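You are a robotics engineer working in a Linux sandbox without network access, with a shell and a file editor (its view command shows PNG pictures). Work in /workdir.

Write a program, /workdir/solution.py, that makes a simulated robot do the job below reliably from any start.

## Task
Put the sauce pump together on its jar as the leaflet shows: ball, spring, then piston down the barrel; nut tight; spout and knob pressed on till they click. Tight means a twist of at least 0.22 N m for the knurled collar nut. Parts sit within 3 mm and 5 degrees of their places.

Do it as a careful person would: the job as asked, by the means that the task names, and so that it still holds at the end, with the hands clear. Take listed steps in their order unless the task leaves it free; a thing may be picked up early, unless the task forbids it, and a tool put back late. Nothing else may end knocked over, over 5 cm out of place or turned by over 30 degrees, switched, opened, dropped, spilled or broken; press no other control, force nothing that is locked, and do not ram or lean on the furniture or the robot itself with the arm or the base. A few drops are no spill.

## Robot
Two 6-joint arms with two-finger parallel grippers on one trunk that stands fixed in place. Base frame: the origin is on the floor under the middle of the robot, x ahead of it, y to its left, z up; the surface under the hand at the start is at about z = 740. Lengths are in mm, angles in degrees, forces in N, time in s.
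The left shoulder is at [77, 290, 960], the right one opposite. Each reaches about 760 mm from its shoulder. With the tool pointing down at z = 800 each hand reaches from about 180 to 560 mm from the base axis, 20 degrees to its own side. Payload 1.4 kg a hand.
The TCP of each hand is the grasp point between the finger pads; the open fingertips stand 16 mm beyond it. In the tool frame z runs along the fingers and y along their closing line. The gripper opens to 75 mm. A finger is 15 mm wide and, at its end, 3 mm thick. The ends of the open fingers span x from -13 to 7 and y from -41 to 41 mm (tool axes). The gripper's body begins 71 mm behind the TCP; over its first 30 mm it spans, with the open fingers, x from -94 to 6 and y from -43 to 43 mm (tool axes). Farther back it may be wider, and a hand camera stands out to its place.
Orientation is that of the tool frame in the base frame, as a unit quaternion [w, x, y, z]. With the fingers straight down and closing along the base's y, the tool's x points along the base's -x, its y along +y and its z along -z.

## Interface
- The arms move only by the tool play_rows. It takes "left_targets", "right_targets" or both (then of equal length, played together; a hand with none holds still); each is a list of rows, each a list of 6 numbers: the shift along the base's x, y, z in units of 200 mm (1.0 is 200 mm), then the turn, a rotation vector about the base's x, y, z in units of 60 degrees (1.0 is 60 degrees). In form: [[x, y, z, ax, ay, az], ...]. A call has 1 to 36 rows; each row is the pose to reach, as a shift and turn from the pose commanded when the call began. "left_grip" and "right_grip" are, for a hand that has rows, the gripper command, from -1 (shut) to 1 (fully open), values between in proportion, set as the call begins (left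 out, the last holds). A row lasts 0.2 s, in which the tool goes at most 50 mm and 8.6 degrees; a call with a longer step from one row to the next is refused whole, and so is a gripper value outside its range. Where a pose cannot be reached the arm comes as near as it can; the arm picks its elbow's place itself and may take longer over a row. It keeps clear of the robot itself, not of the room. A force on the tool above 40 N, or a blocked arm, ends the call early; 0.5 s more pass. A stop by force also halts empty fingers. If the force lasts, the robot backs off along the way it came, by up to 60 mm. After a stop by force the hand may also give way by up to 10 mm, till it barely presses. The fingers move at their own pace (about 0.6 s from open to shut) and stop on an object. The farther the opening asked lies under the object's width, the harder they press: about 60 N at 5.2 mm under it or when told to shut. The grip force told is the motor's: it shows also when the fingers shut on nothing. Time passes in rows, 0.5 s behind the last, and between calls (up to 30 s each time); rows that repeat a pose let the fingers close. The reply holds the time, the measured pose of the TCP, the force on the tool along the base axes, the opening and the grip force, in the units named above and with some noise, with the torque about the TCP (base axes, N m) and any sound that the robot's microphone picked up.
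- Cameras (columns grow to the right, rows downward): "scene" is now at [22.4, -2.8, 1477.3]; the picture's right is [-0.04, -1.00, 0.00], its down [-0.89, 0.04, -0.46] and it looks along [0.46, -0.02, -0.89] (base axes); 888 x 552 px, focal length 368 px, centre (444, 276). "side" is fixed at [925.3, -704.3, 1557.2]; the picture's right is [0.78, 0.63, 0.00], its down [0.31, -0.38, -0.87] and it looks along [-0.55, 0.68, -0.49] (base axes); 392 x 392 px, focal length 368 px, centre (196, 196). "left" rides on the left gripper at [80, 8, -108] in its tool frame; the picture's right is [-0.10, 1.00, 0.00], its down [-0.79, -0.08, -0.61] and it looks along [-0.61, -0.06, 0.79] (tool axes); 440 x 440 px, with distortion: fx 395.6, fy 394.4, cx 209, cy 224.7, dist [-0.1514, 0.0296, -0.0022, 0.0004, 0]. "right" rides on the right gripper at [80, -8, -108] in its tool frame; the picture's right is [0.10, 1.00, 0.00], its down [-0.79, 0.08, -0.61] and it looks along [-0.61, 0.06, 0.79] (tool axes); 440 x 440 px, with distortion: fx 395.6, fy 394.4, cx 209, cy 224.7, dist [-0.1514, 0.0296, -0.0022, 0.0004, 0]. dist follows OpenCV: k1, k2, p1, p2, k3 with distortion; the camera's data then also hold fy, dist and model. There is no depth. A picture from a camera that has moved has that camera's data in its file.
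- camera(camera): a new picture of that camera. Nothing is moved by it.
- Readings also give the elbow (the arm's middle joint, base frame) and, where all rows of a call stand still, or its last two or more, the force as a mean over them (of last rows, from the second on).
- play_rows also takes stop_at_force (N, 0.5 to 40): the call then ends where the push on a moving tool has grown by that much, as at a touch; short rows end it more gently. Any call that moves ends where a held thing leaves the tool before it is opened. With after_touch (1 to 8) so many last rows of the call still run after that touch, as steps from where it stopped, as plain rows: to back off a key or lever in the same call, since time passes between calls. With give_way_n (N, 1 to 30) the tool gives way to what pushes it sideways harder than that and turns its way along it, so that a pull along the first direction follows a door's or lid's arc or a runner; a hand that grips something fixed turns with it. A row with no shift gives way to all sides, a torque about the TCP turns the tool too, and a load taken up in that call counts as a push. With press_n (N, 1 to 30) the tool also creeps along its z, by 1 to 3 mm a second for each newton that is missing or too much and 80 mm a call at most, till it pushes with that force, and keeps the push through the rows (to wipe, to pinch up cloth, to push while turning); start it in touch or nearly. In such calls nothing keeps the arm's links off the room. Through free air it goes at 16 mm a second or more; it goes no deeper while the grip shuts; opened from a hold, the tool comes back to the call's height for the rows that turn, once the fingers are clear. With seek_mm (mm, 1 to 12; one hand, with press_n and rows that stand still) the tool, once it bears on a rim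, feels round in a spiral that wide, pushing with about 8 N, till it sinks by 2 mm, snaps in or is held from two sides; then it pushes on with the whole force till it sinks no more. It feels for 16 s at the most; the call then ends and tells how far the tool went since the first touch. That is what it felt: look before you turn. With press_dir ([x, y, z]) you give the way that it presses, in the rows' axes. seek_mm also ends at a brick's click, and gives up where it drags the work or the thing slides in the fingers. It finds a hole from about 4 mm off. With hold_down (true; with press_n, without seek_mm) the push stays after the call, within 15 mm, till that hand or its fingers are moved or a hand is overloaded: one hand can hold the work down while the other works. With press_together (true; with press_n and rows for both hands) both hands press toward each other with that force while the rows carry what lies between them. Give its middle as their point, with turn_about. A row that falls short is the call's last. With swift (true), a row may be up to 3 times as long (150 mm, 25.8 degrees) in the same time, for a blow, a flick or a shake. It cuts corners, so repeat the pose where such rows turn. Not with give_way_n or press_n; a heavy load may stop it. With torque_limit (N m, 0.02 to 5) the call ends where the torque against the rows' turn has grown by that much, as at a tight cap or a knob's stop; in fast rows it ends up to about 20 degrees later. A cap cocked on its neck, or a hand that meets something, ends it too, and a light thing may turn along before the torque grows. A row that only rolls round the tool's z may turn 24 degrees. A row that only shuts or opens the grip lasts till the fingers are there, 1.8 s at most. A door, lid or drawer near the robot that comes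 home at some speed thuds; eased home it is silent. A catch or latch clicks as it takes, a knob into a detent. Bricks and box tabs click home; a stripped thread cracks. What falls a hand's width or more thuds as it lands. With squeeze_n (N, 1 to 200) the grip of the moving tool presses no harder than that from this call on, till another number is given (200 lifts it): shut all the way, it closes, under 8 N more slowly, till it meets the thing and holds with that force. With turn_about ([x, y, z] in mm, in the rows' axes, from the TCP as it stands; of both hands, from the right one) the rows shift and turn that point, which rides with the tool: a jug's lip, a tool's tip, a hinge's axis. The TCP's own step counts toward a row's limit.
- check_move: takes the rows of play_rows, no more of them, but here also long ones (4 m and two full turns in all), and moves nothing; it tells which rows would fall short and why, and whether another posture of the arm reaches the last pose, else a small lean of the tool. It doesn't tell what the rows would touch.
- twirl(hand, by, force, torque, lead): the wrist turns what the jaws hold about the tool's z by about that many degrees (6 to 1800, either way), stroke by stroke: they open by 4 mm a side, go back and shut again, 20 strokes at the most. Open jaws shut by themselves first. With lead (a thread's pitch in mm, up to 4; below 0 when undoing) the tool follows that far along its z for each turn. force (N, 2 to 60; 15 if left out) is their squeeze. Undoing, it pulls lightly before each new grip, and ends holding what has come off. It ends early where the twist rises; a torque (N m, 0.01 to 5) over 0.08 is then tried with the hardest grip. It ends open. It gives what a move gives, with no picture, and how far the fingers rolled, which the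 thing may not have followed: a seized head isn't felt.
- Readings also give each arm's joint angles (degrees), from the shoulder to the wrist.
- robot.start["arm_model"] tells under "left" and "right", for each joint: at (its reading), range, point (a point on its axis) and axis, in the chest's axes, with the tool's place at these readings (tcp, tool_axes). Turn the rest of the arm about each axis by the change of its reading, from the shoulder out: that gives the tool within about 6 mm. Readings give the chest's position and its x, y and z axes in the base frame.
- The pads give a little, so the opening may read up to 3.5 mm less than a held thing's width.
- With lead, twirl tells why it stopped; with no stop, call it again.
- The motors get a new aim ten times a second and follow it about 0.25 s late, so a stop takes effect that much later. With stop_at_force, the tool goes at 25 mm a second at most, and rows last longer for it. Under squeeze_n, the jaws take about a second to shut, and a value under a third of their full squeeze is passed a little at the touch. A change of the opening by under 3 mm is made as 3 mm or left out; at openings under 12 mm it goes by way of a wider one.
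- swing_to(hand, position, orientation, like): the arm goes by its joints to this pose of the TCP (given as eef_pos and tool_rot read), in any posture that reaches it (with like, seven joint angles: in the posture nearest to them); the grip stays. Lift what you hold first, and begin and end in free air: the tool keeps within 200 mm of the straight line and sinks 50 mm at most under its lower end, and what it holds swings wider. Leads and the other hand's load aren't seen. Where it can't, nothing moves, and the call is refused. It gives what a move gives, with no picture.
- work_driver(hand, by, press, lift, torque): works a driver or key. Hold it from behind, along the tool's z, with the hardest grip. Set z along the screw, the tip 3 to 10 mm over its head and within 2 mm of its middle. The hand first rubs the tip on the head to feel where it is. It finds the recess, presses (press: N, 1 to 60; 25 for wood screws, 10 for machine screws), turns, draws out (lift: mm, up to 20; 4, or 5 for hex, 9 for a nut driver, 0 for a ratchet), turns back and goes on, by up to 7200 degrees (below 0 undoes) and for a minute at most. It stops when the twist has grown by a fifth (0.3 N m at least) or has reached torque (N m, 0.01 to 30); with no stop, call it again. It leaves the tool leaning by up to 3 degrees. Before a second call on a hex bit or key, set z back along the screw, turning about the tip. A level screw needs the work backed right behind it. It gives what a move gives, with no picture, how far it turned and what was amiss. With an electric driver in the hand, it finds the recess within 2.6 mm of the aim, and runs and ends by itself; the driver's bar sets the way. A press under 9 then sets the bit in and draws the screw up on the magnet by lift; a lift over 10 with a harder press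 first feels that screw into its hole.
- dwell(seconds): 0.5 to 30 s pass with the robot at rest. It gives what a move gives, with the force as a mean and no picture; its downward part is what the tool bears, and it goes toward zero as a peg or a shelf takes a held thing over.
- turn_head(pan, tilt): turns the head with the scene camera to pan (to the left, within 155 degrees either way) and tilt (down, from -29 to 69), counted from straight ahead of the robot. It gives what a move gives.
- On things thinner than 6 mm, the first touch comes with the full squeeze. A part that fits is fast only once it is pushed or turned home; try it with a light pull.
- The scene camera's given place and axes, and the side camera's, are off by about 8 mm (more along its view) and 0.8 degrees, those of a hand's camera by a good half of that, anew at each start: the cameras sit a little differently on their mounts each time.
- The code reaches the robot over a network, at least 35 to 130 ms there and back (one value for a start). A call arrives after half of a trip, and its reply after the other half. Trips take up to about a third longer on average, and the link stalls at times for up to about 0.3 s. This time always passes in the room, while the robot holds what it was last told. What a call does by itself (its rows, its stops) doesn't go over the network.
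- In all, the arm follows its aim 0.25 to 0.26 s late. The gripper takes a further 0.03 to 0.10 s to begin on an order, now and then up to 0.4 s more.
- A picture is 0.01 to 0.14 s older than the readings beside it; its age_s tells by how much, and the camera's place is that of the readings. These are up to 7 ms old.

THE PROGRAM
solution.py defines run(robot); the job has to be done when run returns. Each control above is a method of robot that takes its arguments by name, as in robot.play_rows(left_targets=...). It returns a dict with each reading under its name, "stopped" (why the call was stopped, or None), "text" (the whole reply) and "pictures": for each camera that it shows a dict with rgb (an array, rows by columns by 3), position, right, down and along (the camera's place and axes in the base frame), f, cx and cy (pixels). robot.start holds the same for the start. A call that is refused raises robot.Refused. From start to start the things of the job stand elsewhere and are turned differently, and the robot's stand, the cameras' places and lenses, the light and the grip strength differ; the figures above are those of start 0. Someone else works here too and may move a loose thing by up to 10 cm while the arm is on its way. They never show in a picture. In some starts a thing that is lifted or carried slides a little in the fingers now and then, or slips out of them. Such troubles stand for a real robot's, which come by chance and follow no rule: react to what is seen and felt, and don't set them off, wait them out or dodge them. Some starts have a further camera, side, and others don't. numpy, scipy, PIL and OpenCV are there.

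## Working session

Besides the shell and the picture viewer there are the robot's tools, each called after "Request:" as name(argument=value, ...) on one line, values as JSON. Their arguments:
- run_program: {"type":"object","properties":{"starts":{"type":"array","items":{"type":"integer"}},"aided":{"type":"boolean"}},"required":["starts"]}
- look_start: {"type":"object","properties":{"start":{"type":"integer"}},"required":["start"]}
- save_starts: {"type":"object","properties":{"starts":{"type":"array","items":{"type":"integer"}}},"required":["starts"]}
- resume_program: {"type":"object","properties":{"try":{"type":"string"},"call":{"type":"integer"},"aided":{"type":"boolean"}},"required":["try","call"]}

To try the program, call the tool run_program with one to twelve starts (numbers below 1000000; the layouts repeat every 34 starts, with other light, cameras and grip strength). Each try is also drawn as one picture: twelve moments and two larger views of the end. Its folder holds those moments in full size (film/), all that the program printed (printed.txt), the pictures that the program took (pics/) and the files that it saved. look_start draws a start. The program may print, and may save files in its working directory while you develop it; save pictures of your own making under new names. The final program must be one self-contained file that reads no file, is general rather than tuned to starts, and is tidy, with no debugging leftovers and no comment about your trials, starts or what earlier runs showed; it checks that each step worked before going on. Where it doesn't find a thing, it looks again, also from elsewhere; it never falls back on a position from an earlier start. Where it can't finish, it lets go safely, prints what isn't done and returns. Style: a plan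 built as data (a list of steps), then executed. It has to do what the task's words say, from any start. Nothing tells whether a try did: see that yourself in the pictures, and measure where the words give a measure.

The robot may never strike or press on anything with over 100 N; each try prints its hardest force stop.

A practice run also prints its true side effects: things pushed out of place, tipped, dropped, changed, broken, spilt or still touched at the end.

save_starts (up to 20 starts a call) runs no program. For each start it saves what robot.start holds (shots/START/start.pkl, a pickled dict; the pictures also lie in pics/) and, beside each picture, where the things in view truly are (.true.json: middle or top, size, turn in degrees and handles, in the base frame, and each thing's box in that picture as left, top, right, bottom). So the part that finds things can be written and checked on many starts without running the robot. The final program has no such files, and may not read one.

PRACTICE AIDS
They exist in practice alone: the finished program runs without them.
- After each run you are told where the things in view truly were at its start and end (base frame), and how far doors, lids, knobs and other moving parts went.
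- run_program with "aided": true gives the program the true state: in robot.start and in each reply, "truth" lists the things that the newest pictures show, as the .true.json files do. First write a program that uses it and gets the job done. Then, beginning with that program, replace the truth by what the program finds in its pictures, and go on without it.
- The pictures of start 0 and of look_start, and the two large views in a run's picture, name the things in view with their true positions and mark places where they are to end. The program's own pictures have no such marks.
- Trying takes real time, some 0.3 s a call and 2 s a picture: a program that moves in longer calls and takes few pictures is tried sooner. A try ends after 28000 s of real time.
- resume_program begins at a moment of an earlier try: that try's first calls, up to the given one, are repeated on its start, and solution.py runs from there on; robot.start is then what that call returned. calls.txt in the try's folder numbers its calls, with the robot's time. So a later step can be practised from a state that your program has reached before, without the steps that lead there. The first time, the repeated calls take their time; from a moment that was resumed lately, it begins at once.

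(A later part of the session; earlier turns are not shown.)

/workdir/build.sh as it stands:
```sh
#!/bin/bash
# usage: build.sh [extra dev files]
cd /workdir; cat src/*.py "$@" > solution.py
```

```bash
cd /workdir && cat src/i_grasp.py
```

```text
# ---------------------------------------------------------------- grasps

@dataclass(frozen=True)
class Hold:
    """Where the pads may bear on a part (heights in its frame), and how hard."""
    width: float
    low: float
    high: float
    squeeze: float
    cost: float = 0.0
    inset: float = 0.0  # how much farther than usual from the pads' edges it has to sit

    @property
    def middle(self):
        return (self.low + self.high) / 2 * UP


HOLDS = {
    "lid": [Hold(42.6, 14, 32, 60)],
    "barrel": [Hold(42, 100, 110, 45), Hold(32, 55, 85, 40, 2.0)],
    "ball": [Hold(15, 7.5, 7.5, 10)],
    "spring": [Hold(23, 42, 64, 18)],
    "piston": [Hold(12, 60, 84, 45)],
    "bush": [Hold(21, 12, 23, 40), Hold(41, 6.5, 11.2, 30, 1.0)],
    "nut": [Hold(55.8, 6, 31, 40)],
    "spout": [Hold(25.7, 6, 26, 60), Hold(9.6, 27.8, 36, 60, 0.8)],
    "knob": [Hold(35.8, 1, 14.5, 60)],
}
# Long parts that have tipped over are taken from the side.
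SIDE_HOLDS = {
    "barrel": [Hold(42, 100, 110, 60), Hold(32, 72, 96, 50), Hold(32, 40, 64, 40), Hold(32, 8, 32, 50, 0.5)],
    "spring": [Hold(23, 40, 64, 18), Hold(23, 0, 24, 18)],
    "piston": [Hold(12, 58, 82, 50), Hold(12, 30, 54, 50), Hold(23.6, 1.5, 14, 50, 0.3)],
}
TURNING_HOLD = Hold(55.8, 6, 31, 20, inset=3.5)
LEANS = (0, 10, 20, 28, 35, 42, 52, 64, 76, 88, -15, -30, -45, -58, -72, -88)
SIDE_LEANS = (40, 46, 52, 58, 66, 76, 88, 102, 110, 117, 123, 129, 135, 140, 145)
SIDE_SPINS = np.array([0.0, 5, -5, 10, -10, 15, -15, 21, -21, 28, -28, 45, -45, 70, -70])
SWINGS = (0, 18, -18, 35, -35)
FINGERTIP = np.array([(5.2, 0, 16), (-9, 0, 16)])
# The edges of a finger's pad in the tool frame: x * a + z * b stays under c.
PAD_EDGES = np.array([(0, 1, 16), (1, 0, 5.2), (-0.79, 0.61, 16.9), (0, -1, 14)])
SPINS = np.arange(0.0, 360, 12)
LONGEST_STROKE = 150.0
STOP_COST = 2.5
APPROACH = np.array([0.0, 12, 26, 40])
DROPS = np.array([0.0, 1.5, 3, 5, 8, 12])


@dataclass(frozen=True)
class Grasp:
    hold: Hold
    T: np.ndarray  # the tool's pose in the part's frame
    cost: float
    spare: float = 22.0  # how much wider than the part the fingers open
    swing: float = 0.0   # how far the closing fingers swing a lying part round
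    hand: str = None

    @property
    def opening(self):
        return min(self.hold.width + self.spare + 0.45 * abs(self.swing), OPEN)

    @property
    def ready(self):
        """The tool's pose in the part's frame before the fingers close."""
        R = rot(self.swing * np.cross(self.T[:3, 1], UP))
        return pose(R, self.hold.middle - R @ self.hold.middle) @ self.T


@dataclass(frozen=True)
class Seat:
    """Where a part is to be put, in the frame of its holder."""
    holder: str
    T: np.ndarray
    mouth: float = 0.0        # how far above its seat the part first meets it
    spins: tuple = None       # the turns about its axis that will do; None for any
    least_drop: float = 0.0   # how far above its seat the fingers have to let go
    guide: str = None         # the thing whose tip it meets first, if that is not its holder
    facing: str = None        # the thing whose x axis it has to point along


def bearing(hold, T):
    """Heights along a hold, and how well each lies on the pads of tools at T (part's frame)."""
    heights = np.linspace(hold.low, hold.high, 25)
    on_pad = carry(inverse(T), np.outer(heights, UP))
    inside = np.min(PAD_EDGES[:, 2] - on_pad[..., ::2] @ PAD_EDGES[:, :2].T, -1)
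    return heights, ramp(inside - hold.inset, 0.5, 4.5)


def rated(name, hold, T, cost, least=3.5):
    """The grasp with the cost of a short bearing added, as a list that is empty if it will not do."""
    length = max(hold.high - hold.low, 8)
    firmness = bearing(hold, T)[1].mean() * length
    own = cloud_clearance(gripper_clouds(hold.width + 4), T[None], [(SHAPES[name], pose(), 0.0)])
    if firmness < least or own[0] < 1.4:
        return []
    return [Grasp(hold, T, hold.cost + cost + 11 / min(firmness, 14) - 11 / min(length, 14))]


@functools.lru_cache(None)
def grasps(name, *holds):
    """For each lean of the tool some grasps, from shallow to firm, cheapest first."""
    found = []
    spots = np.array(list(itertools.product(np.arange(-12, 6.0), [0], np.arange(-2, 24.0))))
    for hold, lean in itertools.product(holds or HOLDS[name], LEANS):
        R = about(1, -float(lean)) @ DOWN
        T = pose(R, hold.middle - spots @ R.T)
        firmness = bearing(hold, T)[1].mean(1) * max(hold.high - hold.low, 8)
        order = np.argsort(-carry(T, FINGERTIP)[..., 2].min(1) - 0.3 * firmness)
        for i in {order[np.argmax(firmness[order] >= level)] for level in (3.5, 5, 7, 10, 14)}:
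            found += rated(name, hold, T[i], (lean / 35) ** 2 + 0.5 * (lean < 0))
    return sorted(found, key=lambda grasp: grasp.cost)


@functools.lru_cache(None)
def side_grasps(name):
    """For each hold and lean, grasps whose fingertips pass the part's axis by little, cheapest first."""
    families = []
    for hold, lean, flip in itertools.product(SIDE_HOLDS[name], SIDE_LEANS, (0.0, 180.0)):
        R, family = about(1, float(lean)) @ about(2, flip) @ DOWN, []
        swing_cost = 0.08 if hold.high - hold.low > 20 else 0.25  # a short piece may wedge instead
        for depth in (4.0, 5.2, 6.5, 8.5):
            T = pose(R, [-depth - np.min(FINGERTIP @ R[0]), 0, 0])
            heights, weights = bearing(Hold(0, -40, 40, 0), T)
            T = shifted(T, hold.middle - heights @ weights / weights.sum() * UP)
            family += [replace(grasp, cost=grasp.cost + abs(swing) * swing_cost, spare=15, swing=swing)
                       for grasp in rated(name, hold, T, 1 + ((lean - 90) / 60) ** 2, 1.6) for swing in SWINGS]
        if family:
            families.append(sorted(family, key=lambda grasp: grasp.cost))
    return sorted(families, key=lambda family: family[0].cost)


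def tipped(name, T):
    return name in LYING and 35 < tilt_of(T) < 145


def spun(T, spins, G):
    return T @ pose(about(2, np.asarray(spins, float))) @ G


class Planner:
    """Chooses the hand and the grasp with which a part can be both taken and put."""

    def __init__(self, space):
        self.space, self.belief = space, space.belief
        self.memo = {}
        self.tried = []  # (part, hand, tool pose) of each attempt to take or put something

    def seat_pose(self, seat):
        T = self.belief.frame(seat.holder) @ seat.T
        if seat.facing:
            T = T @ pose(about(2, heading(self.belief.where(seat.facing)[:3, 0] @ T[:3, :3])))
        return T

    def reach_cost(self, hand, tools, heights):
        """Grows as the joints near their ends and as the wrist twists."""
        motors, rooms = zip(*[self.belief.motors_for(hand, shifted(tools, h * UP)) for h in heights])
        lowest = carry(tools, np.vstack(gripper_pieces(20)))[..., 2].min(1) + min(heights)
        room = np.where(lowest > TABLE_Z - 3, np.min(rooms, 0), 0)
        twist = np.abs(motors[0][:, 4:]) @ [1 / 120, 1 / 300]
        return np.where(room > 2, np.maximum(14 - room, 0) ** 2 / 70 + twist, np.inf)

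    def repeat_cost(self, name, hand, tools):
        """Makes another attempt go another way."""
        steps = [difference(tools, T) for part, by, T in self.tried if (part, by) == (name, hand)]
        return sum(2.0 * (norm(step[:, :3]) < 20) * (norm(step[:, 3:]) < 14) for step in steps)

    def clearances(self, hand, tools, heights, gap, obstacles):
        """The least distance of an arm from things, its tool being at these heights over each pose."""
        clouds = gripper_clouds(gap)
        best = cloud_clearance(clouds[:2] + clouds[7:], shifted(tools, heights[0] * UP), obstacles)
        for h in heights:
            some = best > 0
            if some.any():
                motors = self.belief.motors_for(hand, shifted(tools[some], h * UP))[0]
                best[some] = np.minimum(best[some], self.space.clearance(hand, motors, clouds, obstacles))
        return best

    def pick_costs(self, name, T, hand, grasp, spins):
        """What it costs to take the part at T with the grasp turned about its axis."""
        tools, others = spun(T, spins, grasp.ready), self.space.obstacles(without=(name,))
        cost, own = self.reach_cost(hand, tools, APPROACH[[0, -1]]), [(SHAPES[name], T, 0.0)]
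        some = np.flatnonzero(cost < np.inf)
        if len(some) and SHAPES[name].turns:
            cost[some[cloud_clearance(gripper_clouds(grasp.hold.width + 4), tools[some], own) < 1.3]] = np.inf
            some = np.flatnonzero(cost < np.inf)
        if len(some):
            gaps = self.clearances(hand, tools[some], APPROACH[:3], grasp.opening, others + own)
            cost[some] += np.where(gaps > (0.2 if self.space.cramped else 1.2), np.maximum(5 - gaps, 0) ** 2 / 12, np.inf)
            some = np.flatnonzero(cost < np.inf)
        if len(some) and grasp.swing:
            swung = tools[some] @ inverse(grasp.T)
            cost[some[cloud_clearance([Cloud(SHAPES[name].points)], swung, others[1:]) < -1]] = np.inf
        return grasp.cost + cost + self.repeat_cost(name, hand, tools)

    def side_pick(self, name, T, hand, family):
        """The best of a family of grasps for a tipped part, turned about its axis, or None."""
        best, spins = None, SIDE_SPINS + heading(T[2, :3])
        for grasp in family:
            if best is None or grasp.cost + 0.3 < best.cost:
                cost = self.pick_costs(name, T, hand, grasp, spins)
                if cost.min() < (best.cost if best else np.inf):
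                    best = replace(grasp, T=spun(pose(), spins[cost.argmin()], grasp.T), cost=cost.min(), hand=hand)
        return best

    def put_costs(self, name, hand, hold, tools, seat):
        """Costs, and the heights above the seat at which the fingers have to let go."""
        cramped, roll = self.space.cramped, np.abs(tools[:, 2, 1])
        cost = self.reach_cost(hand, tools, (seat.least_drop, seat.mouth + 14))
        cost += np.where(roll < (0.7 if cramped else 0.42), 8 * roll ** 2, np.inf)  # no finger under the part
        obstacles = self.space.obstacles(without=(name,))
        drops = np.full(len(tools), np.inf)
        for drop in seat.least_drop + DROPS[DROPS <= (12 if seat.holder else 8 if cramped else 3)]:
            some = np.flatnonzero((cost < np.inf) & (drops == np.inf))
            for spare in (0, 12):
                if len(some):
                    some = some[self.clearances(hand, tools[some], [drop], hold.width + spare, obstacles) > 1]
            drops[some] = drop
        return cost + (drops - seat.least_drop) / 3 + self.repeat_cost(name, hand, tools), drops

    def best_put(self, name, grasp, seat):
        """(cost, turn about the seat's axis, height at which to let go) for a grasp."""
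        spins = SPINS if seat.spins is None else np.array(seat.spins, float)
        tools = spun(self.seat_pose(seat), spins, grasp.T)
        cost, drops = self.put_costs(name, grasp.hand, grasp.hold, tools, seat)
        return cost.min(), spins[cost.argmin()], drops[cost.argmin()]

    def remembered(self, key, work):
        if key not in self.memo:
            self.memo[key] = work()
        return self.memo[key]

    def from_above(self, name, T, grasp, hand, seat, limit):
        """The grasp turned about an upright part in the way that suits both ends best, or None."""
        spins = SPINS + (heading(T[2, :3]) if tilt_of(T) > 8 else 0.0)
        cost = self.remembered((id(grasp), hand, T.tobytes()),
                               lambda: self.pick_costs(name, T, hand, grasp, spins))
        spins, cost = spins[cost < limit], cost[cost < limit]
        if len(spins) == 0:
            return None
        if seat.spins is None:
            cost = cost + self.remembered((id(grasp), hand, seat.holder, seat.T.tobytes()),
                                          lambda: self.best_put(name, replace(grasp, hand=hand), seat)[0])
        else:
            tools = [spun(self.seat_pose(seat), spins + spin, grasp.T) for spin in seat.spins]
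            cost = cost + np.min([self.put_costs(name, hand, grasp.hold, t, seat)[0] for t in tools], 0)
        return replace(grasp, T=spun(pose(), spins[cost.argmin()], grasp.T), cost=cost.min(), hand=hand)

    def from_the_side(self, name, T, family, hand, seat, limit):
        """The grasp of a family that suits a tipped part best, with the cost of both ends, or None."""
        grasp = self.remembered((id(family), hand, T.tobytes()), lambda: self.side_pick(name, T, hand, family))
        if grasp is None or grasp.cost >= limit:
            return None
        return replace(grasp, cost=grasp.cost + self.best_put(name, grasp, seat)[0])

    def choose(self, name, T, seat, limit):
        """The best grasp for taking a part from the pose T to a seat, or None."""
        best = None
        take, kinds = (self.from_the_side, side_grasps(name)) if tipped(name, T) else (self.from_above, grasps(name))
        for kind, hand in itertools.product(kinds, BASES):
            if (kind[0] if tipped(name, T) else kind).cost + 0.2 >= limit:
                break
            grasp = take(name, T, kind, hand, seat, limit)
            if grasp and grasp.cost < limit:
                best, limit = grasp, grasp.cost
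        return best

    def free_spots(self, name, count):
        """Places on the board with room round them, best those that suit the arms at both ends."""
        grid = itertools.product(np.arange(-120, 121, 20), np.arange(-380, 381, 20), [0])
        grid = np.array(list(grid))
        spots, to_edge = carry(self.belief.where("board"), grid), np.min([150, 420] - np.abs(grid[:, :2]), 1)
        room = np.min([shape.distance(carry(inverse(X), spots + z * UP))
                       for shape, X, _ in self.space.obstacles(without=(name, "board"))[1:] for z in (10, 60)], 0)
        room = np.min([room, spots[:, 0] - 190, to_edge + 40], 0) - SHAPES[name].radius
        ends = [self.belief.where(thing)[:3, 3] for thing in (name, "jar")]
        bases = [min(BASES.values(), key=lambda base: norm(base - end)) for end in ends]
        cost = sum(np.square((norm((spots - base)[:, :2]) - 370) / 70) for base in bases)
        cost = np.where(room > 12, cost + np.square(np.maximum(75 - room, 0) / 25), np.inf)
        chosen = []
        while len(chosen) < count and cost.min() < np.inf:
            chosen.append(spots[cost.argmin()])
            cost[norm(spots - chosen[-1]) < 70] = np.inf
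        return chosen

    def stopovers(self, name, lying):
        """Poses in which a part may be set down on its way: upright, then perhaps lying."""
        spots = self.remembered(name, lambda: self.free_spots(name, 4))
        for spot in spots:
            for yaw in np.arange(0.0, 360 / SHAPES[name].turns, 60) if SHAPES[name].turns else [0.0]:
                R = about(2, yaw) @ about(1, STANDING.get(name, 0.0))
                yield Seat(None, pose(R, spot - R[2] @ SHAPES[name].lowest(R) * UP),
                           spins=(0,) if SHAPES[name].turns else None)
        for spot, yaw in itertools.product(spots[:3], (180, 225, 135, 270, 90, 315, 45, 0)) if lying else ():
            R = about(2, float(yaw)) @ about(1, LYING[name])
            middle, low = R @ SHAPES[name].middle, R[2] @ SHAPES[name].lowest(R)
            yield Seat(None, pose(R, spot - [middle[0], middle[1], low - 0.3]))

    def best_way(self, name, T, seat, limit, stops):
        """(cost, first grasp, where that puts the part) with at most so many stopovers, or None."""
        direct = self.choose(name, T, seat, min(limit, 16.0))
        best, limit = ((direct.cost, direct, seat), direct.cost) if direct else (None, limit)
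        for stop in self.stopovers(name, stops > 1 and tipped(name, T)) if stops else ():
            if limit < STOP_COST + 1.5 + 3.5 * tipped(name, stop.T):
                break
            first = self.choose(name, T, stop, limit - STOP_COST - 0.5)
            rest = first and self.best_way(name, stop.T, seat, limit - first.cost - STOP_COST,
                                           int(tipped(name, stop.T)))
            if rest:
                best = first.cost + STOP_COST + rest[0], first, stop
                limit = best[0] - 1
        return best

    def next_move(self, name, seat):
        """(grasp, seat) for a part's next move: to its seat if that goes well, else to a stopover."""
        for self.space.cramped in (False, True):
            self.memo, T = {}, self.belief.where(name)
            best = self.best_way(name, T, seat, 36.0, 2 * (name != "ball"))
            if name == "spring" and tipped(name, T):
                T = T @ pose(about(0, 180.0), 2 * SHAPES[name].middle)
                other_end = self.best_way(name, T, seat, best[0] if best else 36.0, 2)
                if other_end:
                    best = other_end
                    self.belief.place(name, T, np.zeros((6, 6)), like=name)
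            if best:
                return best[1:]
        raise Failed(f"no grasp takes the {name} to its place")

    def next_stop(self, name, grasp, seat, planned):
        """For a part that is held: where it was to go if it can be put there, else a stopover."""
        self.memo, held = {}, replace(grasp, T=inverse(self.belief.value[name]))
        if planned and self.best_put(name, held, planned)[0] < np.inf:
            return planned
        for self.space.cramped in (False, True):
            options = [(self.best_put(name, held, stop)[0] + 3 * tipped(name, stop.T), stop)
                       for stop in self.stopovers(name, name in LYING)]
            stops = [stop for cost, stop in sorted(options, key=lambda option: option[0]) if cost < np.inf]
            if stops:
                return next((stop for stop in stops[:8] if seat and self.choose(name, stop.T, seat, 16.0)), stops[0])
        raise Failed(f"the {name} cannot be put down as it is held")

    def strokes(self, name, sinks):
        """(grasp, turns about its axis) with the longest way through which a hand can turn a part."""
        T, step = pose(p=self.belief.where(name)[:3, 3]), 6.0
        spins, best = np.arange(0, 360, step), (0, None, None)
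        obstacles = self.space.obstacles(without=(name,))
        for grasp, hand in itertools.product(grasps(name, TURNING_HOLD), BASES):
            if LONGEST_STROKE - 25 * grasp.cost <= best[0]:
                break
            tools = spun(T, spins, grasp.T)
            free = self.reach_cost(hand, tools, (-sinks, 0, 20)) < 2.2
            if free.any():
                free[free] = self.clearances(hand, tools[free], (-sinks, 0), OPEN, obstacles) > 1.5
            for run in np.split(np.arange(2 * len(spins)), np.flatnonzero(~np.tile(free, 2))):
                spare = max(0, len(run) - 2 - int(LONGEST_STROKE / step)) // 2
                run = run[1 + spare:len(run) - spare]
                worth = step * (len(run) - 1) - 25 * grasp.cost
                if len(run) > 5 and (best[1] is None or worth > best[0]):
                    best = worth, replace(grasp, hand=hand), step * run[::-1]
        if best[1] is None:
            raise Failed(f"no hand can turn the {name}")
        return best[1:]
```

```bash
cd /workdir && grep -n "CONVINCING" src/*.py; cat dev/plan.py; ls runs | tail -30 | tr '\n' ' '
```

```text
src/h_scout.py:6:CONVINCING = {"ball": 0.55, "spring": 0.66}
src/h_scout.py:64:        if self.eyes.sees(self.eyes.track(picture, [name], CONVINCING.get(name, 0.7)), name):
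# plan only the tipped parts of surveyed layouts: plan.py starts...
exec(open('/workdir/dev/lib.py').read())
import os
def note(*a): pass
class U(pickle.Unpickler):
    def find_class(s,m,n):
        try: return super().find_class(m,n)
        except Exception: return globals()[n]
def load(s,f=None):
    f=f or sorted(glob.glob(f'/workdir/runs/*_start{s}/cp01_*.pkl'))[-1]; S=U(open(f,'rb')).load()[2]
    job=Job(type('R',(),{'start':pickle.load(open(f'/workdir/shots/{s%34}/start.pkl','rb'))})); job.belief.__dict__.update(S['belief']); return job
if __name__=='__main__':
  for s in map(int,sys.argv[1:]):
    job=load(s); b=job.belief
    for st in PLAN[1:]:
        n=st.part
        if not n or st.action is Job.screw_tight: continue
        if n in LYING and abs(tilt_of(b.where(n))-90)<20: job.scout.lay_flat(n)
        if tilt_of(b.where(n))>8:
            t=time.time(); out='S%d %s %s tilt %.0f dir %.0f:'%(s,n,job.scout.middle(n).round(),tilt_of(b.where(n)),heading(b.where(n)[:3,2]))
            for k in range(4):
                try: g,stop=job.planner.next_move(n,st.seat)
                except Failed as e: out+=' FAIL'; break
                tool=b.where(n)@g.T
                out+=' | %s %.1f lean %.0f s%.0f vert %.0f sw %.0f -> %s'%(g.hand[0],g.cost,angle_between(g.T[:3,2],-UP)*(1 if g.T[2,0]<=1e-6 else -1),(g.hold.low+g.hold.high)/2,angle_between(tool[:3,2],-UP),g.swing,stop.holder or ('lie%.0f'%heading(stop.T[:3,2]) if tilt_of(stop.T)>30 else 'stand')+str(stop.T[:2,3].round()))
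                if stop.holder: break
                b.place(n,stop.T,np.eye(6))
            print(out,'%.0fs'%(time.time()-t),flush=True)
        b.place(n,job.planner.seat_pose(st.seat),np.eye(6),st.seat.holder,st.seat.holder)
024_start30 024_start32 024_start33 024_start5 024_start9 025_start11 025_start2 025_start33 025_start7 026_start107 026_start115 026_start118 026_start120 026_start124 026_start128 026_start132 026_start134 027_start0 028_start0 029_start0 030_start136 030_start141 030_start142 030_start144 030_start145 030_start150 030_start158 030_start168 031_start0 031_start1 
```

```bash
cd /workdir && cat src/h_scout.py src/g_space.py
```

```text
# ---------------------------------------------------------------- making sure

PARTS = ("lid", "nut", "bush", "knob", "piston", "barrel", "spout", "spring", "ball")
HEAD_POSES = [(0, 62), (18, 54), (-18, 54), (0, 44)]
OVER_ALL = 885.0  # a tool at this height passes over any part that stands on the board
CONVINCING = {"ball": 0.55, "spring": 0.66}
LABEL = np.array(list(itertools.product([65], np.linspace(-32, 32, 12), np.linspace(48, 86, 8))))


class Scout:
    """Finds each thing and makes sure of it by a close look from another side."""

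    def __init__(self, eyes):
        self.eyes, self.finder = eyes, Finder(eyes)
        self.belief, self.space = eyes.belief, eyes.space
        self.found_from = {}  # for things not yet made sure of: the camera and its place
        self.label = 0.0      # evidence that the label is on the jar's +x side

    def middle(self, name):
        return place_of(self.belief.where(name), SHAPES[name].middle)

    def find(self, picture, name, near=None):
        found = self.finder.find(picture, name, near)
        if found:
            self.eyes.sure.discard(name)
            self.found_from[name] = picture.camera, self.belief.where(picture.camera)[:3, 3]
        return found

    def expect_kept(self, name):
        """Takes a part to be on its fixture until a close look tells."""
        self.belief.put(name, KEPT[name][1], spread_of(0.3, 0.3, 1, 2), KEPT[name][0])
        self.found_from[name] = "scene", self.belief.where("scene")[:3, 3]

    def overview(self):
        """The fits in a picture of the head camera, with the arms out of its view."""
        for hand in BASES:
            self.space.park(hand)
        return self.eyes.look("scene")

    def look_at(self, point, near, far, radius, hands=None, **wishes):
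        """A hand camera's picture of a point, or None if no hand gets to see it."""
        floor = 0.0 if self.eyes.sure.issuperset(PARTS) else OVER_ALL
        for hand in hands or sorted(BASES, key=lambda hand: norm(BASES[hand] - point)):
            if self.space.load(hand):
                continue
            self.space.park(OTHER[hand])
            goals = self.eyes.viewpoints(hand, point, near, far, radius, floor=floor, **wishes)
            if self.space.travel_to_any(hand, goals):
                self.eyes.look(hand)
                for name in list(self.found_from):
                    self.check(self.eyes.picture, name)
                return self.eyes.picture
        return None

    def check(self, picture, name):
        """Makes sure of a thing if this picture bears out the one it was found in."""
        camera, place = self.found_from[name]
        T, middle, eye = self.belief.where(name), self.middle(name), self.belief.where(picture.camera)[:3, 3]
        doubtful = self.belief.holder[name] is None and self.finder.doubtful(name, T)
        if (doubtful and camera == "scene") or angle_between(eye - middle, place - middle) < 22:
            return
        if norm(eye - middle) > 420 or self.eyes.in_sight(picture, name) < 0.55:
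            return
        if self.eyes.sees(self.eyes.track(picture, [name], CONVINCING.get(name, 0.7)), name):
            del self.found_from[name]
            self.eyes.sure.add(name)
            T = self.belief.where(name)
            if doubtful and tilt_of(T) < 4 and name not in STANDING:
                floor = min(BOARD_Z, TABLE_Z, key=lambda z: abs(z - T[2, 3]))
                residual = [floor - T[2, 3], *rotvec(turn_onto(T[:3, 2], UP))[:2]]
                self.belief.insist(self.belief.jacobian(name, T[:3, 3])[2:5], residual, [0.6, 1.0, 1.0])
            self.lay_flat(name)
            note("sure", name, self.middle(name), tilt_of(self.belief.where(name)))

    def lay_flat(self, name):
        """Takes in that both ends of a lying part rest on the table or the board, if they nearly do."""
        lying = abs(tilt_of(self.belief.where(name)) - 90) < 20
        for z, radius in LYING_ON.get(name, ()) if lying else ():
            T = self.belief.where(name)
            point = place_of(T, z * UP - radius * unit(T[2, :3] * [1, 1, 0]))
            gap = point[2] - (BOARD_Z if self.finder.off_board(point[None])[0] < 0 else TABLE_Z)
            if -8 < gap < 4.5:
                self.belief.insist(self.belief.jacobian(name, point)[2:3], np.array([-gap]), [0.5])

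    def confirm(self, name):
        """Looks at a thing from close by until two views agree; forgets it if they do not."""
        misses = 0
        for _ in range(5):
            if name in self.eyes.sure or misses == 2:
                break
            point = self.middle(name)
            picture = self.look_at(point, 240, 380, SHAPES[name].radius, pitch=45 + 15 * misses,
                                   apart=point - self.found_from[name][1], whole=name)
            if picture is None:
                break
            if name not in self.eyes.sure and not self.find(picture, name, (point, 100)):
                self.found_from[name] = self.found_from[name][0], self.belief.where(picture.camera)[:3, 3]
                misses += 1
        if name not in self.eyes.sure:
            self.lose(name)
        return name in self.eyes.sure

    def lose(self, name):
        self.eyes.sure.discard(name)
        self.found_from.pop(name, None)
        self.belief.forget(name)

    def search_pictures(self, last):
        """The overview, then close pictures: first of the last known place and of what is hidden."""
        self.overview()
        yield self.eyes.picture
        grid = itertools.product((-175, 0, 175), np.linspace(-450, 450, 7), [10])
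        spots = carry(self.belief.where("board"), list(grid))
        eye = self.belief.where("scene")[:3, 3]
        jar = self.middle("jar")
        behind_jar = eye + (jar + 45 * UP - eye) * (BOARD_Z - eye[2]) / (jar[2] + 45 - eye[2])
        spots = sorted(spots, key=lambda spot: spot[0] if last is None else norm(spot - last))
        first = [] if last is None else [np.r_[last[:2], BOARD_Z + 15]]
        for spot in first + [behind_jar + 25 * UP] + spots:
            picture = self.look_at(spot, 300, 440, 40, pitch=60, apart=spot - eye)
            if picture is not None:
                yield picture

    def search(self, name, last=None):
        """Looks for a thing anew, all over the table if need be; tells whether it was found."""
        if last is None and name in self.belief.value:
            last = self.middle(name)
        self.lose(name)
        if name in KEPT:
            self.expect_kept(name)
            if self.confirm(name):
                return True
        return any(self.find(picture, name) and self.confirm(name) for picture in self.search_pictures(last))

    def locate(self, name, last=None):
        if not self.search(name, last):
            raise Failed(f"the {name} was not found")

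    def find_over(self, name, T, holder, top):
        """Looks for a part at the pose T, or caught up to so high over it; tells whether it is there."""
        def agreement(height):
            self.belief.place(name, shifted(T, height * UP), spread_of(1.5, 2.5, 3, 5), holder, holder)
            return self.eyes.agreement(picture, name)

        for pitch in (25, 45):
            self.lose(name)
            picture = self.look_at(place_of(T, SHAPES[name].middle + top / 2 * UP), 220, 360, 60, pitch=pitch)
            if picture is not None and agreement(max(np.arange(0, top, 6.0), key=agreement)) > 0.72:
                self.eyes.track(picture, [name])
                self.eyes.sure.add(name)
                return True
        return False

    def recheck(self, name, hand):
        """Makes sure of a thing that a hand has just put down."""
        self.eyes.sure.discard(name)
        T = self.belief.where(name)
        self.belief.loosen(name, self.finder.freedom(name, T))
        self.found_from[name] = hand, self.middle(name) + 300 * UP
        if not self.confirm(name):
            self.locate(name, T[:3, 3])

    def follow_jar(self):
        """Finds the jar again, with what is on it, after it has been moved."""
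        for spread in (spread_of(8, 0, 0, 4), spread_of(40, 0, 0, 10), spread_of(20, 0, 0, 40)):
            self.belief.loosen("jar", spread)
            self.eyes.sure.discard("jar")
            self.overview()
            if self.eyes.sees(self.eyes.track(self.eyes.picture, ["jar"], 0.72), "jar"):
                self.eyes.sure.add("jar")
                return
        raise Failed("the jar was not found")

    def review(self, names):
        """Finds again the jar, and those of these loose parts that are no longer in their places."""
        def missing(fits):
            gone = [name for name, fit in fits.items() if fit.share > 0.5 and fit.matched < 0.45]
            return [name for name in ("jar", *names)
                    if name not in self.eyes.sure or (name in gone and name != "ball")]

        for name in missing(self.eyes.look("scene")) and missing(self.overview()):
            if name == "jar":
                self.follow_jar()
            else:
                self.locate(name)

    def read_label(self, picture):
        T = self.belief.relative("jar", picture.camera)[0]
        dark = np.maximum(picture.colours["black"], picture.colours["brown"])
        for side in (1, -1):
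            points = carry(T, LABEL * [side, 1, 1])
            facing = side * T[:3, 0] @ unit(-points.mean(0))
            uv = picture.project(points)
            seen = picture.shows(uv, points[:, 2])
            for other, X in self.eyes.hiders("jar", picture.camera):
                seen &= ~other.hides(carry(inverse(X), points), inverse(X)[:3, 3], 2)
            if facing > 0.18 and seen.mean() > 0.4:
                u, v = np.rint(uv[seen]).astype(int).T
                self.label += side * facing * seen.mean() * (dark[v, u].mean() - picture.ground[v, u].mean())

    def find_label(self):
        """Turns the estimate of the jar so that its x axis points through the label."""
        for side, hand in itertools.product((1, -1), BASES):
            if abs(self.label) < 0.25:
                jar = self.belief.where("jar")
                point = place_of(jar, LABEL.mean(0) * [side, 1, 1])
                picture = self.look_at(point, 240, 400, 30, [hand], pitch=35, apart=jar[:3, 1])
                if picture is not None:
                    self.read_label(picture)
        note("label", self.label)
        if abs(self.label) < 0.1:
            raise Failed("the jar's label was not seen")
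        if self.label < 0:
            self.belief.value["jar"] = self.belief.value["jar"] @ pose(about(2, 180.0))
            self.label = -self.label

    def find_workplace(self):
        """The overview in which the board, the leaflet and the jar have been found."""
        for hand in BASES:
            self.space.park(hand)
        for pan, tilt in HEAD_POSES:
            self.eyes.turn_head(pan, tilt)
            self.eyes.look("scene")
            picture = self.eyes.picture
            if "board" not in self.eyes.sure and self.finder.find_board(picture):
                self.eyes.sure.update(("board", *FIXTURES))
            for name in ("leaflet", "jar"):
                if "board" in self.eyes.sure and name not in self.eyes.sure and self.finder.find(picture, name):
                    self.eyes.sure.add(name)
            if self.eyes.sure.issuperset(("leaflet", "jar")):
                break
        if "jar" not in self.eyes.sure:
            raise Failed("the jar on its board was not found")
        return picture

    def survey(self):
        """Finds everything; the first close looks also tell how the arms are bent."""
        picture = self.find_workplace()
        self.read_label(picture)
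        for name in sorted(PARTS, key=lambda name: name not in KEPT):
            if name in KEPT:
                self.expect_kept(name)
            else:
                self.find(picture, name)
        for hand, landmark in (("left", "ring"), ("right", "stand")):
            for name, pitch in (("jar", 40), (landmark, 60)):
                picture = self.look_at(self.middle(name), 260, 400, SHAPES[name].radius, [hand], pitch=pitch)
                if picture is not None:
                    self.read_label(picture)
        self.find_label()
        for name in sorted(self.found_from, key=lambda name: self.middle(name)[1]):
            self.confirm(name)
        for name in PARTS:
            if name not in self.eyes.sure:
                self.locate(name)


# ---------------------------------------------------------------- free space

ROOMY = 25.0  # clearances are not measured beyond this


def cloud_clearance(clouds, T, obstacles):
    """For each tool pose, the least distance of the clouds from the obstacles."""
    best = np.full(len(T), ROOMY)
    centres, radii = np.array([c.centre for c in clouds]), np.array([c.radius for c in clouds])
    for shape, X, extra in obstacles:
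        relative = inverse(X) @ T
        bounds = shape.distance(carry(relative, centres)) - radii - extra
        for cloud, bound in zip(clouds, bounds.T):
            some = np.flatnonzero((bound < best) & (best > -3))
            if len(some):
                d = shape.distance(carry(relative[some], cloud.points)).min(1) - cloud.padding - extra
                best[some] = np.minimum(best[some], d)
    return best


def parked(hand):
    """Motor angles that keep an arm beside the board and out of the head camera's view."""
    turn = about(2, 68.0 if hand == "left" else -68.0)
    return solve(hand, pose(turn @ DOWN, BASES[hand] + turn @ [290, 0, 40]))[0]


class Space:
    """Tells where an arm can be, and finds its ways."""

    def __init__(self, rig):
        self.rig, self.belief = rig, rig.belief
        self.random = np.random.RandomState(1)
        self.cramped = False  # whether a part can be had only by keeping less distance

    def things(self):
        return [name for name in SHAPES if name in self.belief.value]

    def obstacles(self, hand=None, without=()):
        """The room as (shape, pose, extra distance to keep), less what the hand holds."""
        found = [(TABLE, pose(), 0.0)]
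        for name in self.things():
            if name not in without and (hand is None or self.belief.holder[name] != hand):
                found.append((SHAPES[name], self.belief.where(name), (3.0 if self.cramped else 9.0) * (name == "leaflet")))
        return found

    def arm_obstacles(self, hand, motors=None):
        points, axes, T = self.belief.arm_at(hand, self.belief.links[hand] if motors is None else motors)
        return [(Boxes(gripper_pieces(self.rig.gap(hand))), T, 12.0),
                (Balls(link_balls(points, axes), LINKS[:, 2]), pose(), 12.0)]

    def load(self, hand):
        return [Cloud(carry(self.belief.value[name], SHAPES[name].points))
                for name in self.things() if self.belief.holder[name] == hand]

    def clearance(self, hand, motors, clouds, obstacles):
        """For motor angles, the least distance of the arm and its clouds from anything."""
        points, axes, T = self.belief.arm_at(hand, motors)
        best = cloud_clearance(clouds, T, obstacles)
        balls = link_balls(points, axes)[:, 6:]
        for shape, X, extra in obstacles:
            best = np.minimum(best, (shape.distance(carry(inverse(X), balls)) - LINKS[6:, 2]).min(1) - extra)
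        # The robot judges its distance from itself by its readings.
        points, axes, T = chain(hand, motors)
        own = Boxes(gripper_pieces(OPEN)[4:]).distance(carry(inverse(T), link_balls(points, axes)))
        own = np.min([(own - LINKS[:, 2])[:, :FAR_FROM_HAND].min(1),
                      cloud_clearance(clouds[:2], T, [(TRUNK, pose(), 7.5)]),
                      cloud_clearance(clouds[2:], T, [(TRUNK, pose(), 0.0)])], 0)
        return np.where(own < 1, np.minimum(best, own - 1), np.minimum(best, own + 12))

    def route(self, hand, goal, margin=14.0):
        """A path of motor angles to the goal that keeps clear of everything, or None."""
        start = self.rig.commanded(hand)
        clouds = gripper_clouds(self.rig.gap(hand)) + self.load(hand)
        obstacles = self.obstacles(hand) + self.arm_obstacles(OTHER[hand])
        ends = np.array([start, goal])
        at_ends = self.clearance(hand, ends, clouds, obstacles)
        places = self.belief.arm_at(hand, ends)[2]

        def free(a, b):
            count = int(max(np.abs(b - a) @ [0.8, 0.8, 0.6, 0.4, 0.4, 0.2], 3))
            motors = np.linspace(a, b, count)[1:]
            for some in (motors[::5], motors):
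                away = norm(forward(hand, some)[:, None, :3, 3] - forward(hand, ends)[:, :3, 3])
                need = np.minimum(margin, np.min(at_ends - 1.5 + 0.15 * away, 1))
                if (self.clearance(hand, some, clouds, obstacles) < need).any():
                    return False
            return True

        def way_out(motors, T):
            """The end itself, then poses above and behind it that are reached freely."""
            yield motors
            back = -T[:3, 2]
            for offset in (50 * UP, 50 * back, 110 * UP, 110 * unit(back + UP), 170 * unit(back + UP)):
                q, room = self.belief.motors_for(hand, shifted(T, offset))
                if room > 1 and free(motors, q):
                    yield q

        if free(start, goal):
            return [goal]
        outs, ins = list(way_out(start, places[0])), list(way_out(goal, places[1]))
        pairs = sorted(itertools.product(range(len(outs)), range(len(ins))), key=sum)
        for i, j in pairs[1:]:
            if free(outs[i], ins[j]):
                return [outs[i], ins[j], goal]
        for tries in range(160):
            a, b = outs[self.random.randint(len(outs))], ins[self.random.randint(len(ins))]
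            lift = self.random.uniform(0, 1) * np.array([0, -25, -10, 10, 0, 0])
            wander = self.random.randn(6) * np.array([15, 10, 15, 15, 5, 25]) * min(1.5, 0.3 + tries / 50)
            via = [c + lift + wander for c in ((a + 0.2 * (b - a), b + 0.2 * (a - b)) if tries % 2 else [(a + b) / 2])]
            if room_of(np.array(via)).min() > 2 and all(map(free, [a, *via], [*via, b])):
                return [a, *via, b, goal]
        return None

    def travel(self, hand, goal, **options):
        """Moves an arm to the motor angles by a free way."""
        if np.abs(goal - self.rig.commanded(hand)).max() < 0.05:
            return
        for margin in (14.0, 22.0, 6.0):
            path = self.route(hand, goal, margin)
            if path and self.rig.allows(hand, paced(hand, [self.rig.commanded(hand), *path], 42)):
                for leg in path:
                    if np.abs(leg - self.rig.commanded(hand)).max() > 0.05:
                        self.rig.go(hand, [leg], hold=int(leg is goal), **options)
                return
        raise NoWay(f"no free way for the {hand} arm")

    def travel_to_any(self, hand, goals):
        """Moves an arm to one of the first goals; tells whether it could."""
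        for goal in itertools.islice(goals, 0, 16, 4):
            try:
                self.travel(hand, goal)
                return True
            except NoWay:
                continue
        return False

    def park(self, hand):
        try:
            self.travel(hand, parked(hand))
        except NoWay:
            self.travel(OTHER[hand], parked(OTHER[hand]))
            self.travel(hand, parked(hand))

    def reach(self, hand, tools):
        """Travels to the first tool pose, with the other arm out of the way of them all."""
        motors, other = self.belief.motors_for(hand, np.array(tools))[0], OTHER[hand]
        clouds = gripper_clouds(OPEN) + self.load(hand)
        if (self.clearance(hand, motors, clouds, self.arm_obstacles(other)).min() < 24
                or self.route(hand, motors[0], 22.0) is None):
            self.park(other)
        try:
            self.travel(hand, motors[0])
        except NoWay:
            self.park(other)
            self.travel(hand, motors[0])
```

```bash
cd /workdir && sed -i 's/CONVINCING = {"ball": 0.55, "spring": 0.66}/CONVINCING = {"ball": 0.55, "spring": 0.62}/' src/h_scout.py && ./build.sh dev/hooks.py && (timeout 500 python3 dev/plan.py 158 141 142 145 2>&1 | cut -c1-260) ; (nohup python3 dev/plan.py 168 7 11 115 118 120 128 132 33 > v/plan2.txt 2>&1 &)
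```

```text
S158 barrel [ 668. -194.  759.] tilt 87 dir -8: | r 2.1 lean 123 s52 vert 37 sw 0 -> lie90[353. -99.] | r 3.0 lean 88 s105 vert 15 sw 0 -> lid 31s
S158 bush [297. 120. 757.] tilt 36 dir 178: | l 2.5 lean 28 s18 vert 37 sw 0 -> barrel 1s
S141 piston [532. 170. 777.] tilt 49 dir -1: | l 1.2 lean 76 s42 vert 28 sw 0 -> barrel 1s
S141 bush [182.  34. 756.] tilt 32 dir 178: | l 5.9 lean -45 s9 vert 13 sw 0 -> barrel 2s
S142 bush [181. -40. 756.] tilt 32 dir 180: | l 4.3 lean -45 s18 vert 13 sw 0 -> barrel 1s
Traceback (most recent call last):
  File "/workdir/dev/plan.py", line 14, in <module>
    job=load(s); b=job.belief
  File "/workdir/dev/plan.py", line 10, in load
    f=f or sorted(glob.glob(f'/workdir/runs/*_start{s}/cp01_*.pkl'))[-1]; S=U(open(f,'rb')).load()[2]
           ~~~~~~~~~~~~~~~~~~~~~~~~~~~~~~~~~~~~~~~~~~~~~~~~~~~~~~~~~^^^^
IndexError: list index out of range
```

Request:
run_program(starts=[175,176,179,192], aided=true)

```text
start 175: the program ran to its end; ended at 635 s after 365 calls; force stops 0; side effects: none; picture: runs/032_start175/film.png
truly, at the start (base frame, mm): sauce pump jar middle [389.0, -40.0, 810.0], turned 166.0 degrees; pump lid middle [374.0, 419.0, 766.0], turned 102.0 degrees; pump barrel middle [482.0, 311.0, 805.0], turned -101.0 degrees; steel valve ball middle [266.0, 215.0, 772.0], turned -91.0 degrees; pump spring middle [480.0, 209.0, 782.0], turned 176.0 degrees; pump piston middle [531.0, 171.0, 776.0], turned 16.0 degrees; yellow guide bush middle [181.0, 36.0, 756.0], turned 1.0 degrees; knurled collar nut middle [198.0, -275.0, 765.0], turned 180.0 degrees; pump spout middle [391.0, -271.0, 779.0], turned -71.0 degrees; brown pump knob middle [279.0, -342.0, 760.0], turned -147.0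 degrees; green pump board middle [344.0, 54.0, 759.0], turned -91.0 degrees; sauce pump leaflet middle [646.0, 334.0, 873.0], turned -95.0 degrees
truly, at the end (base frame, mm): sauce pump jar middle [389.0, -39.0, 810.0], turned 166.0 degrees; pump lid middle [389.0, -39.0, 878.0], turned -14.0 degrees; pump barrel middle [390.0, -40.0, 849.0], turned -146.0 degrees; pump spring middle [390.0, -41.0, 850.0], turned 150.0 degrees; pump piston middle [390.0, -40.0, 925.0], turned -34.0 degrees; yellow guide bush middle [181.0, 36.0, 756.0], turned 1.0 degrees; knurled collar nut middle [198.0, -275.0, 765.0], turned 180.0 degrees; pump spout middle [391.0, -271.0, 779.0], turned -71.0 degrees; brown pump knob middle [279.0, -342.0, 760.0], turned -147.0 degrees
slide the bush down the rod: no free way for the left arm
slide the bush down the rod: the bush is not where it was
slide the bush down the rod: the left arm was stopped: out of reach
slide the bush down the rod: no free way for the left arm
slide the bush down the rod: no free way for the left arm
slide the bush down the rod: no free way for the left arm
slide the bush down the rod: no grasp takes the bush to its place
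not done: from slide the bush down the rod

start 176: the program ran to its end; ended at 1239 s after 652 calls; force stops 0; side effects: none; picture: runs/032_start176/film.png
truly, at the start (base frame, mm): sauce pump jar middle [441.0, -7.0, 810.0], turned 121.0 degrees; pump lid middle [482.0, 423.0, 766.0], turned 12.0 degrees; pump barrel middle [469.0, 118.0, 805.0], turned -143.0 degrees; steel valve ball middle [267.0, 234.0, 772.0], turned -90.0 degrees; pump spring middle [213.0, 375.0, 782.0], turned -119.0 degrees; pump piston middle [238.0, 119.0, 793.0], turned -61.0 degrees; yellow guide bush middle [183.0, -39.0, 756.0], turned 63.0 degrees; knurled collar nut middle [274.0, -296.0, 765.0], turned 136.0 degrees; pump spout middle [396.0, -251.0, 779.0], turned -70.0 degrees; brown pump knob middle [391.0, -326.0, 760.0], turned -22.0 degrees; green pump board middle [347.0, 74.0, 759.0], turned -90.0 degrees
truly, at the end (base frame, mm): sauce pump jar middle [441.0, -7.0, 810.0], turned 121.0 degrees; pump lid middle [441.0, -6.0, 878.0], turned -60.0 degrees; pump barrel middle [440.0, -7.0, 849.0], turned -163.0 degrees; pump spring middle [440.0, -7.0, 850.0], turned 94.0 degrees; pump piston middle [440.0, -7.0, 925.0], turned -92.0 degrees; yellow guide bush middle [441.0, -7.0, 910.0], turned -153.0 degrees; knurled collar nut middle [441.0, -7.0, 898.0], turned -144.0 degrees; pump spout middle [476.0, 15.0, 971.0], turned 122.0 degrees; brown pump knob middle [440.0, -7.0, 993.0], turned 22.0 degrees
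slide the bush down the rod: the bush is not where it was
press the spout on, over the label: the right arm was stopped: out of reach
The pump is together.

start 179: the program ran to its end; ended at 1059 s after 567 calls; force stops 0; side effects: none; picture: runs/032_start179/film.png
truly, at the start (base frame, mm): sauce pump jar middle [385.0, 69.0, 810.0], turned 15.0 degrees; pump lid middle [538.0, 381.0, 766.0], turned -155.0 degrees; pump barrel middle [323.0, 206.0, 805.0], turned 97.0 degrees; steel valve ball middle [376.0, 251.0, 772.0], turned -91.0 degrees; pump spring middle [274.0, 306.0, 751.0], turned -95.0 degrees; pump piston middle [596.0, 49.0, 793.0], turned -106.0 degrees; yellow guide bush middle [382.0, -97.0, 762.0], turned 80.0 degrees; knurled collar nut middle [346.0, -181.0, 765.0], turned -162.0 degrees; pump spout middle [500.0, -235.0, 779.0], turned -71.0 degrees; brown pump knob middle [383.0, -336.0, 758.0], turned -25.0 degrees; green pump board middle [454.0, 90.0, 759.0], turned -91.0 degrees
truly, at the end (base frame, mm): sauce pump jar middle [385.0, 69.0, 810.0], turned 15.0 degrees; pump lid middle [385.0, 69.0, 878.0], turned -166.0 degrees; pump barrel middle [385.0, 69.0, 849.0], turned 83.0 degrees; pump spring middle [386.0, 69.0, 850.0], turned -101.0 degrees; pump piston middle [385.0, 69.0, 925.0], turned -123.0 degrees; yellow guide bush middle [385.0, 69.0, 910.0], turned 89.0 degrees; knurled collar nut middle [385.0, 69.0, 898.0], turned -150.0 degrees; pump spout middle [396.0, 28.0, 971.0], turned 15.0 degrees; brown pump knob middle [385.0, 69.0, 993.0], turned 90.0 degrees
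The pump is together.

start 192: the program ran to its end; ended at 974 s after 518 calls; force stops 0; side effects: none; picture: runs/032_start192/film.png
truly, at the start (base frame, mm): sauce pump jar middle [473.0, 42.0, 810.0], turned 16.0 degrees; pump lid middle [552.0, 354.0, 766.0], turned 149.0 degrees; pump barrel middle [670.0, -193.0, 758.0], turned 83.0 degrees; steel valve ball middle [380.0, 156.0, 772.0], turned -92.0 degrees; pump spring middle [432.0, 152.0, 782.0], turned -165.0 degrees; pump piston middle [599.0, 123.0, 793.0], turned 5.0 degrees; yellow guide bush middle [297.0, 120.0, 757.0], turned 105.0 degrees; knurled collar nut middle [386.0, -258.0, 765.0], turned -12.0 degrees; pump spout middle [495.0, -332.0, 779.0], turned -72.0 degrees; brown pump knob middle [306.0, -350.0, 760.0], turned -165.0 degrees; green pump board middle [455.0, -6.0, 759.0], turned -92.0 degrees
truly, at the end (base frame, mm): sauce pump jar middle [473.0, 42.0, 810.0], turned 16.0 degrees; pump lid middle [473.0, 42.0, 878.0], turned -165.0 degrees; pump barrel middle [473.0, 42.0, 849.0], turned 145.0 degrees; pump spring middle [473.0, 41.0, 850.0], turned -140.0 degrees; pump piston middle [473.0, 41.0, 925.0], turned -6.0 degrees; yellow guide bush middle [473.0, 42.0, 910.0], turned -170.0 degrees; knurled collar nut middle [473.0, 42.0, 898.0], turned 12.0 degrees; pump spout middle [484.0, 1.0, 971.0], turned 15.0 degrees; brown pump knob middle [473.0, 41.0, 993.0], turned -96.0 degrees
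The pump is together.
```

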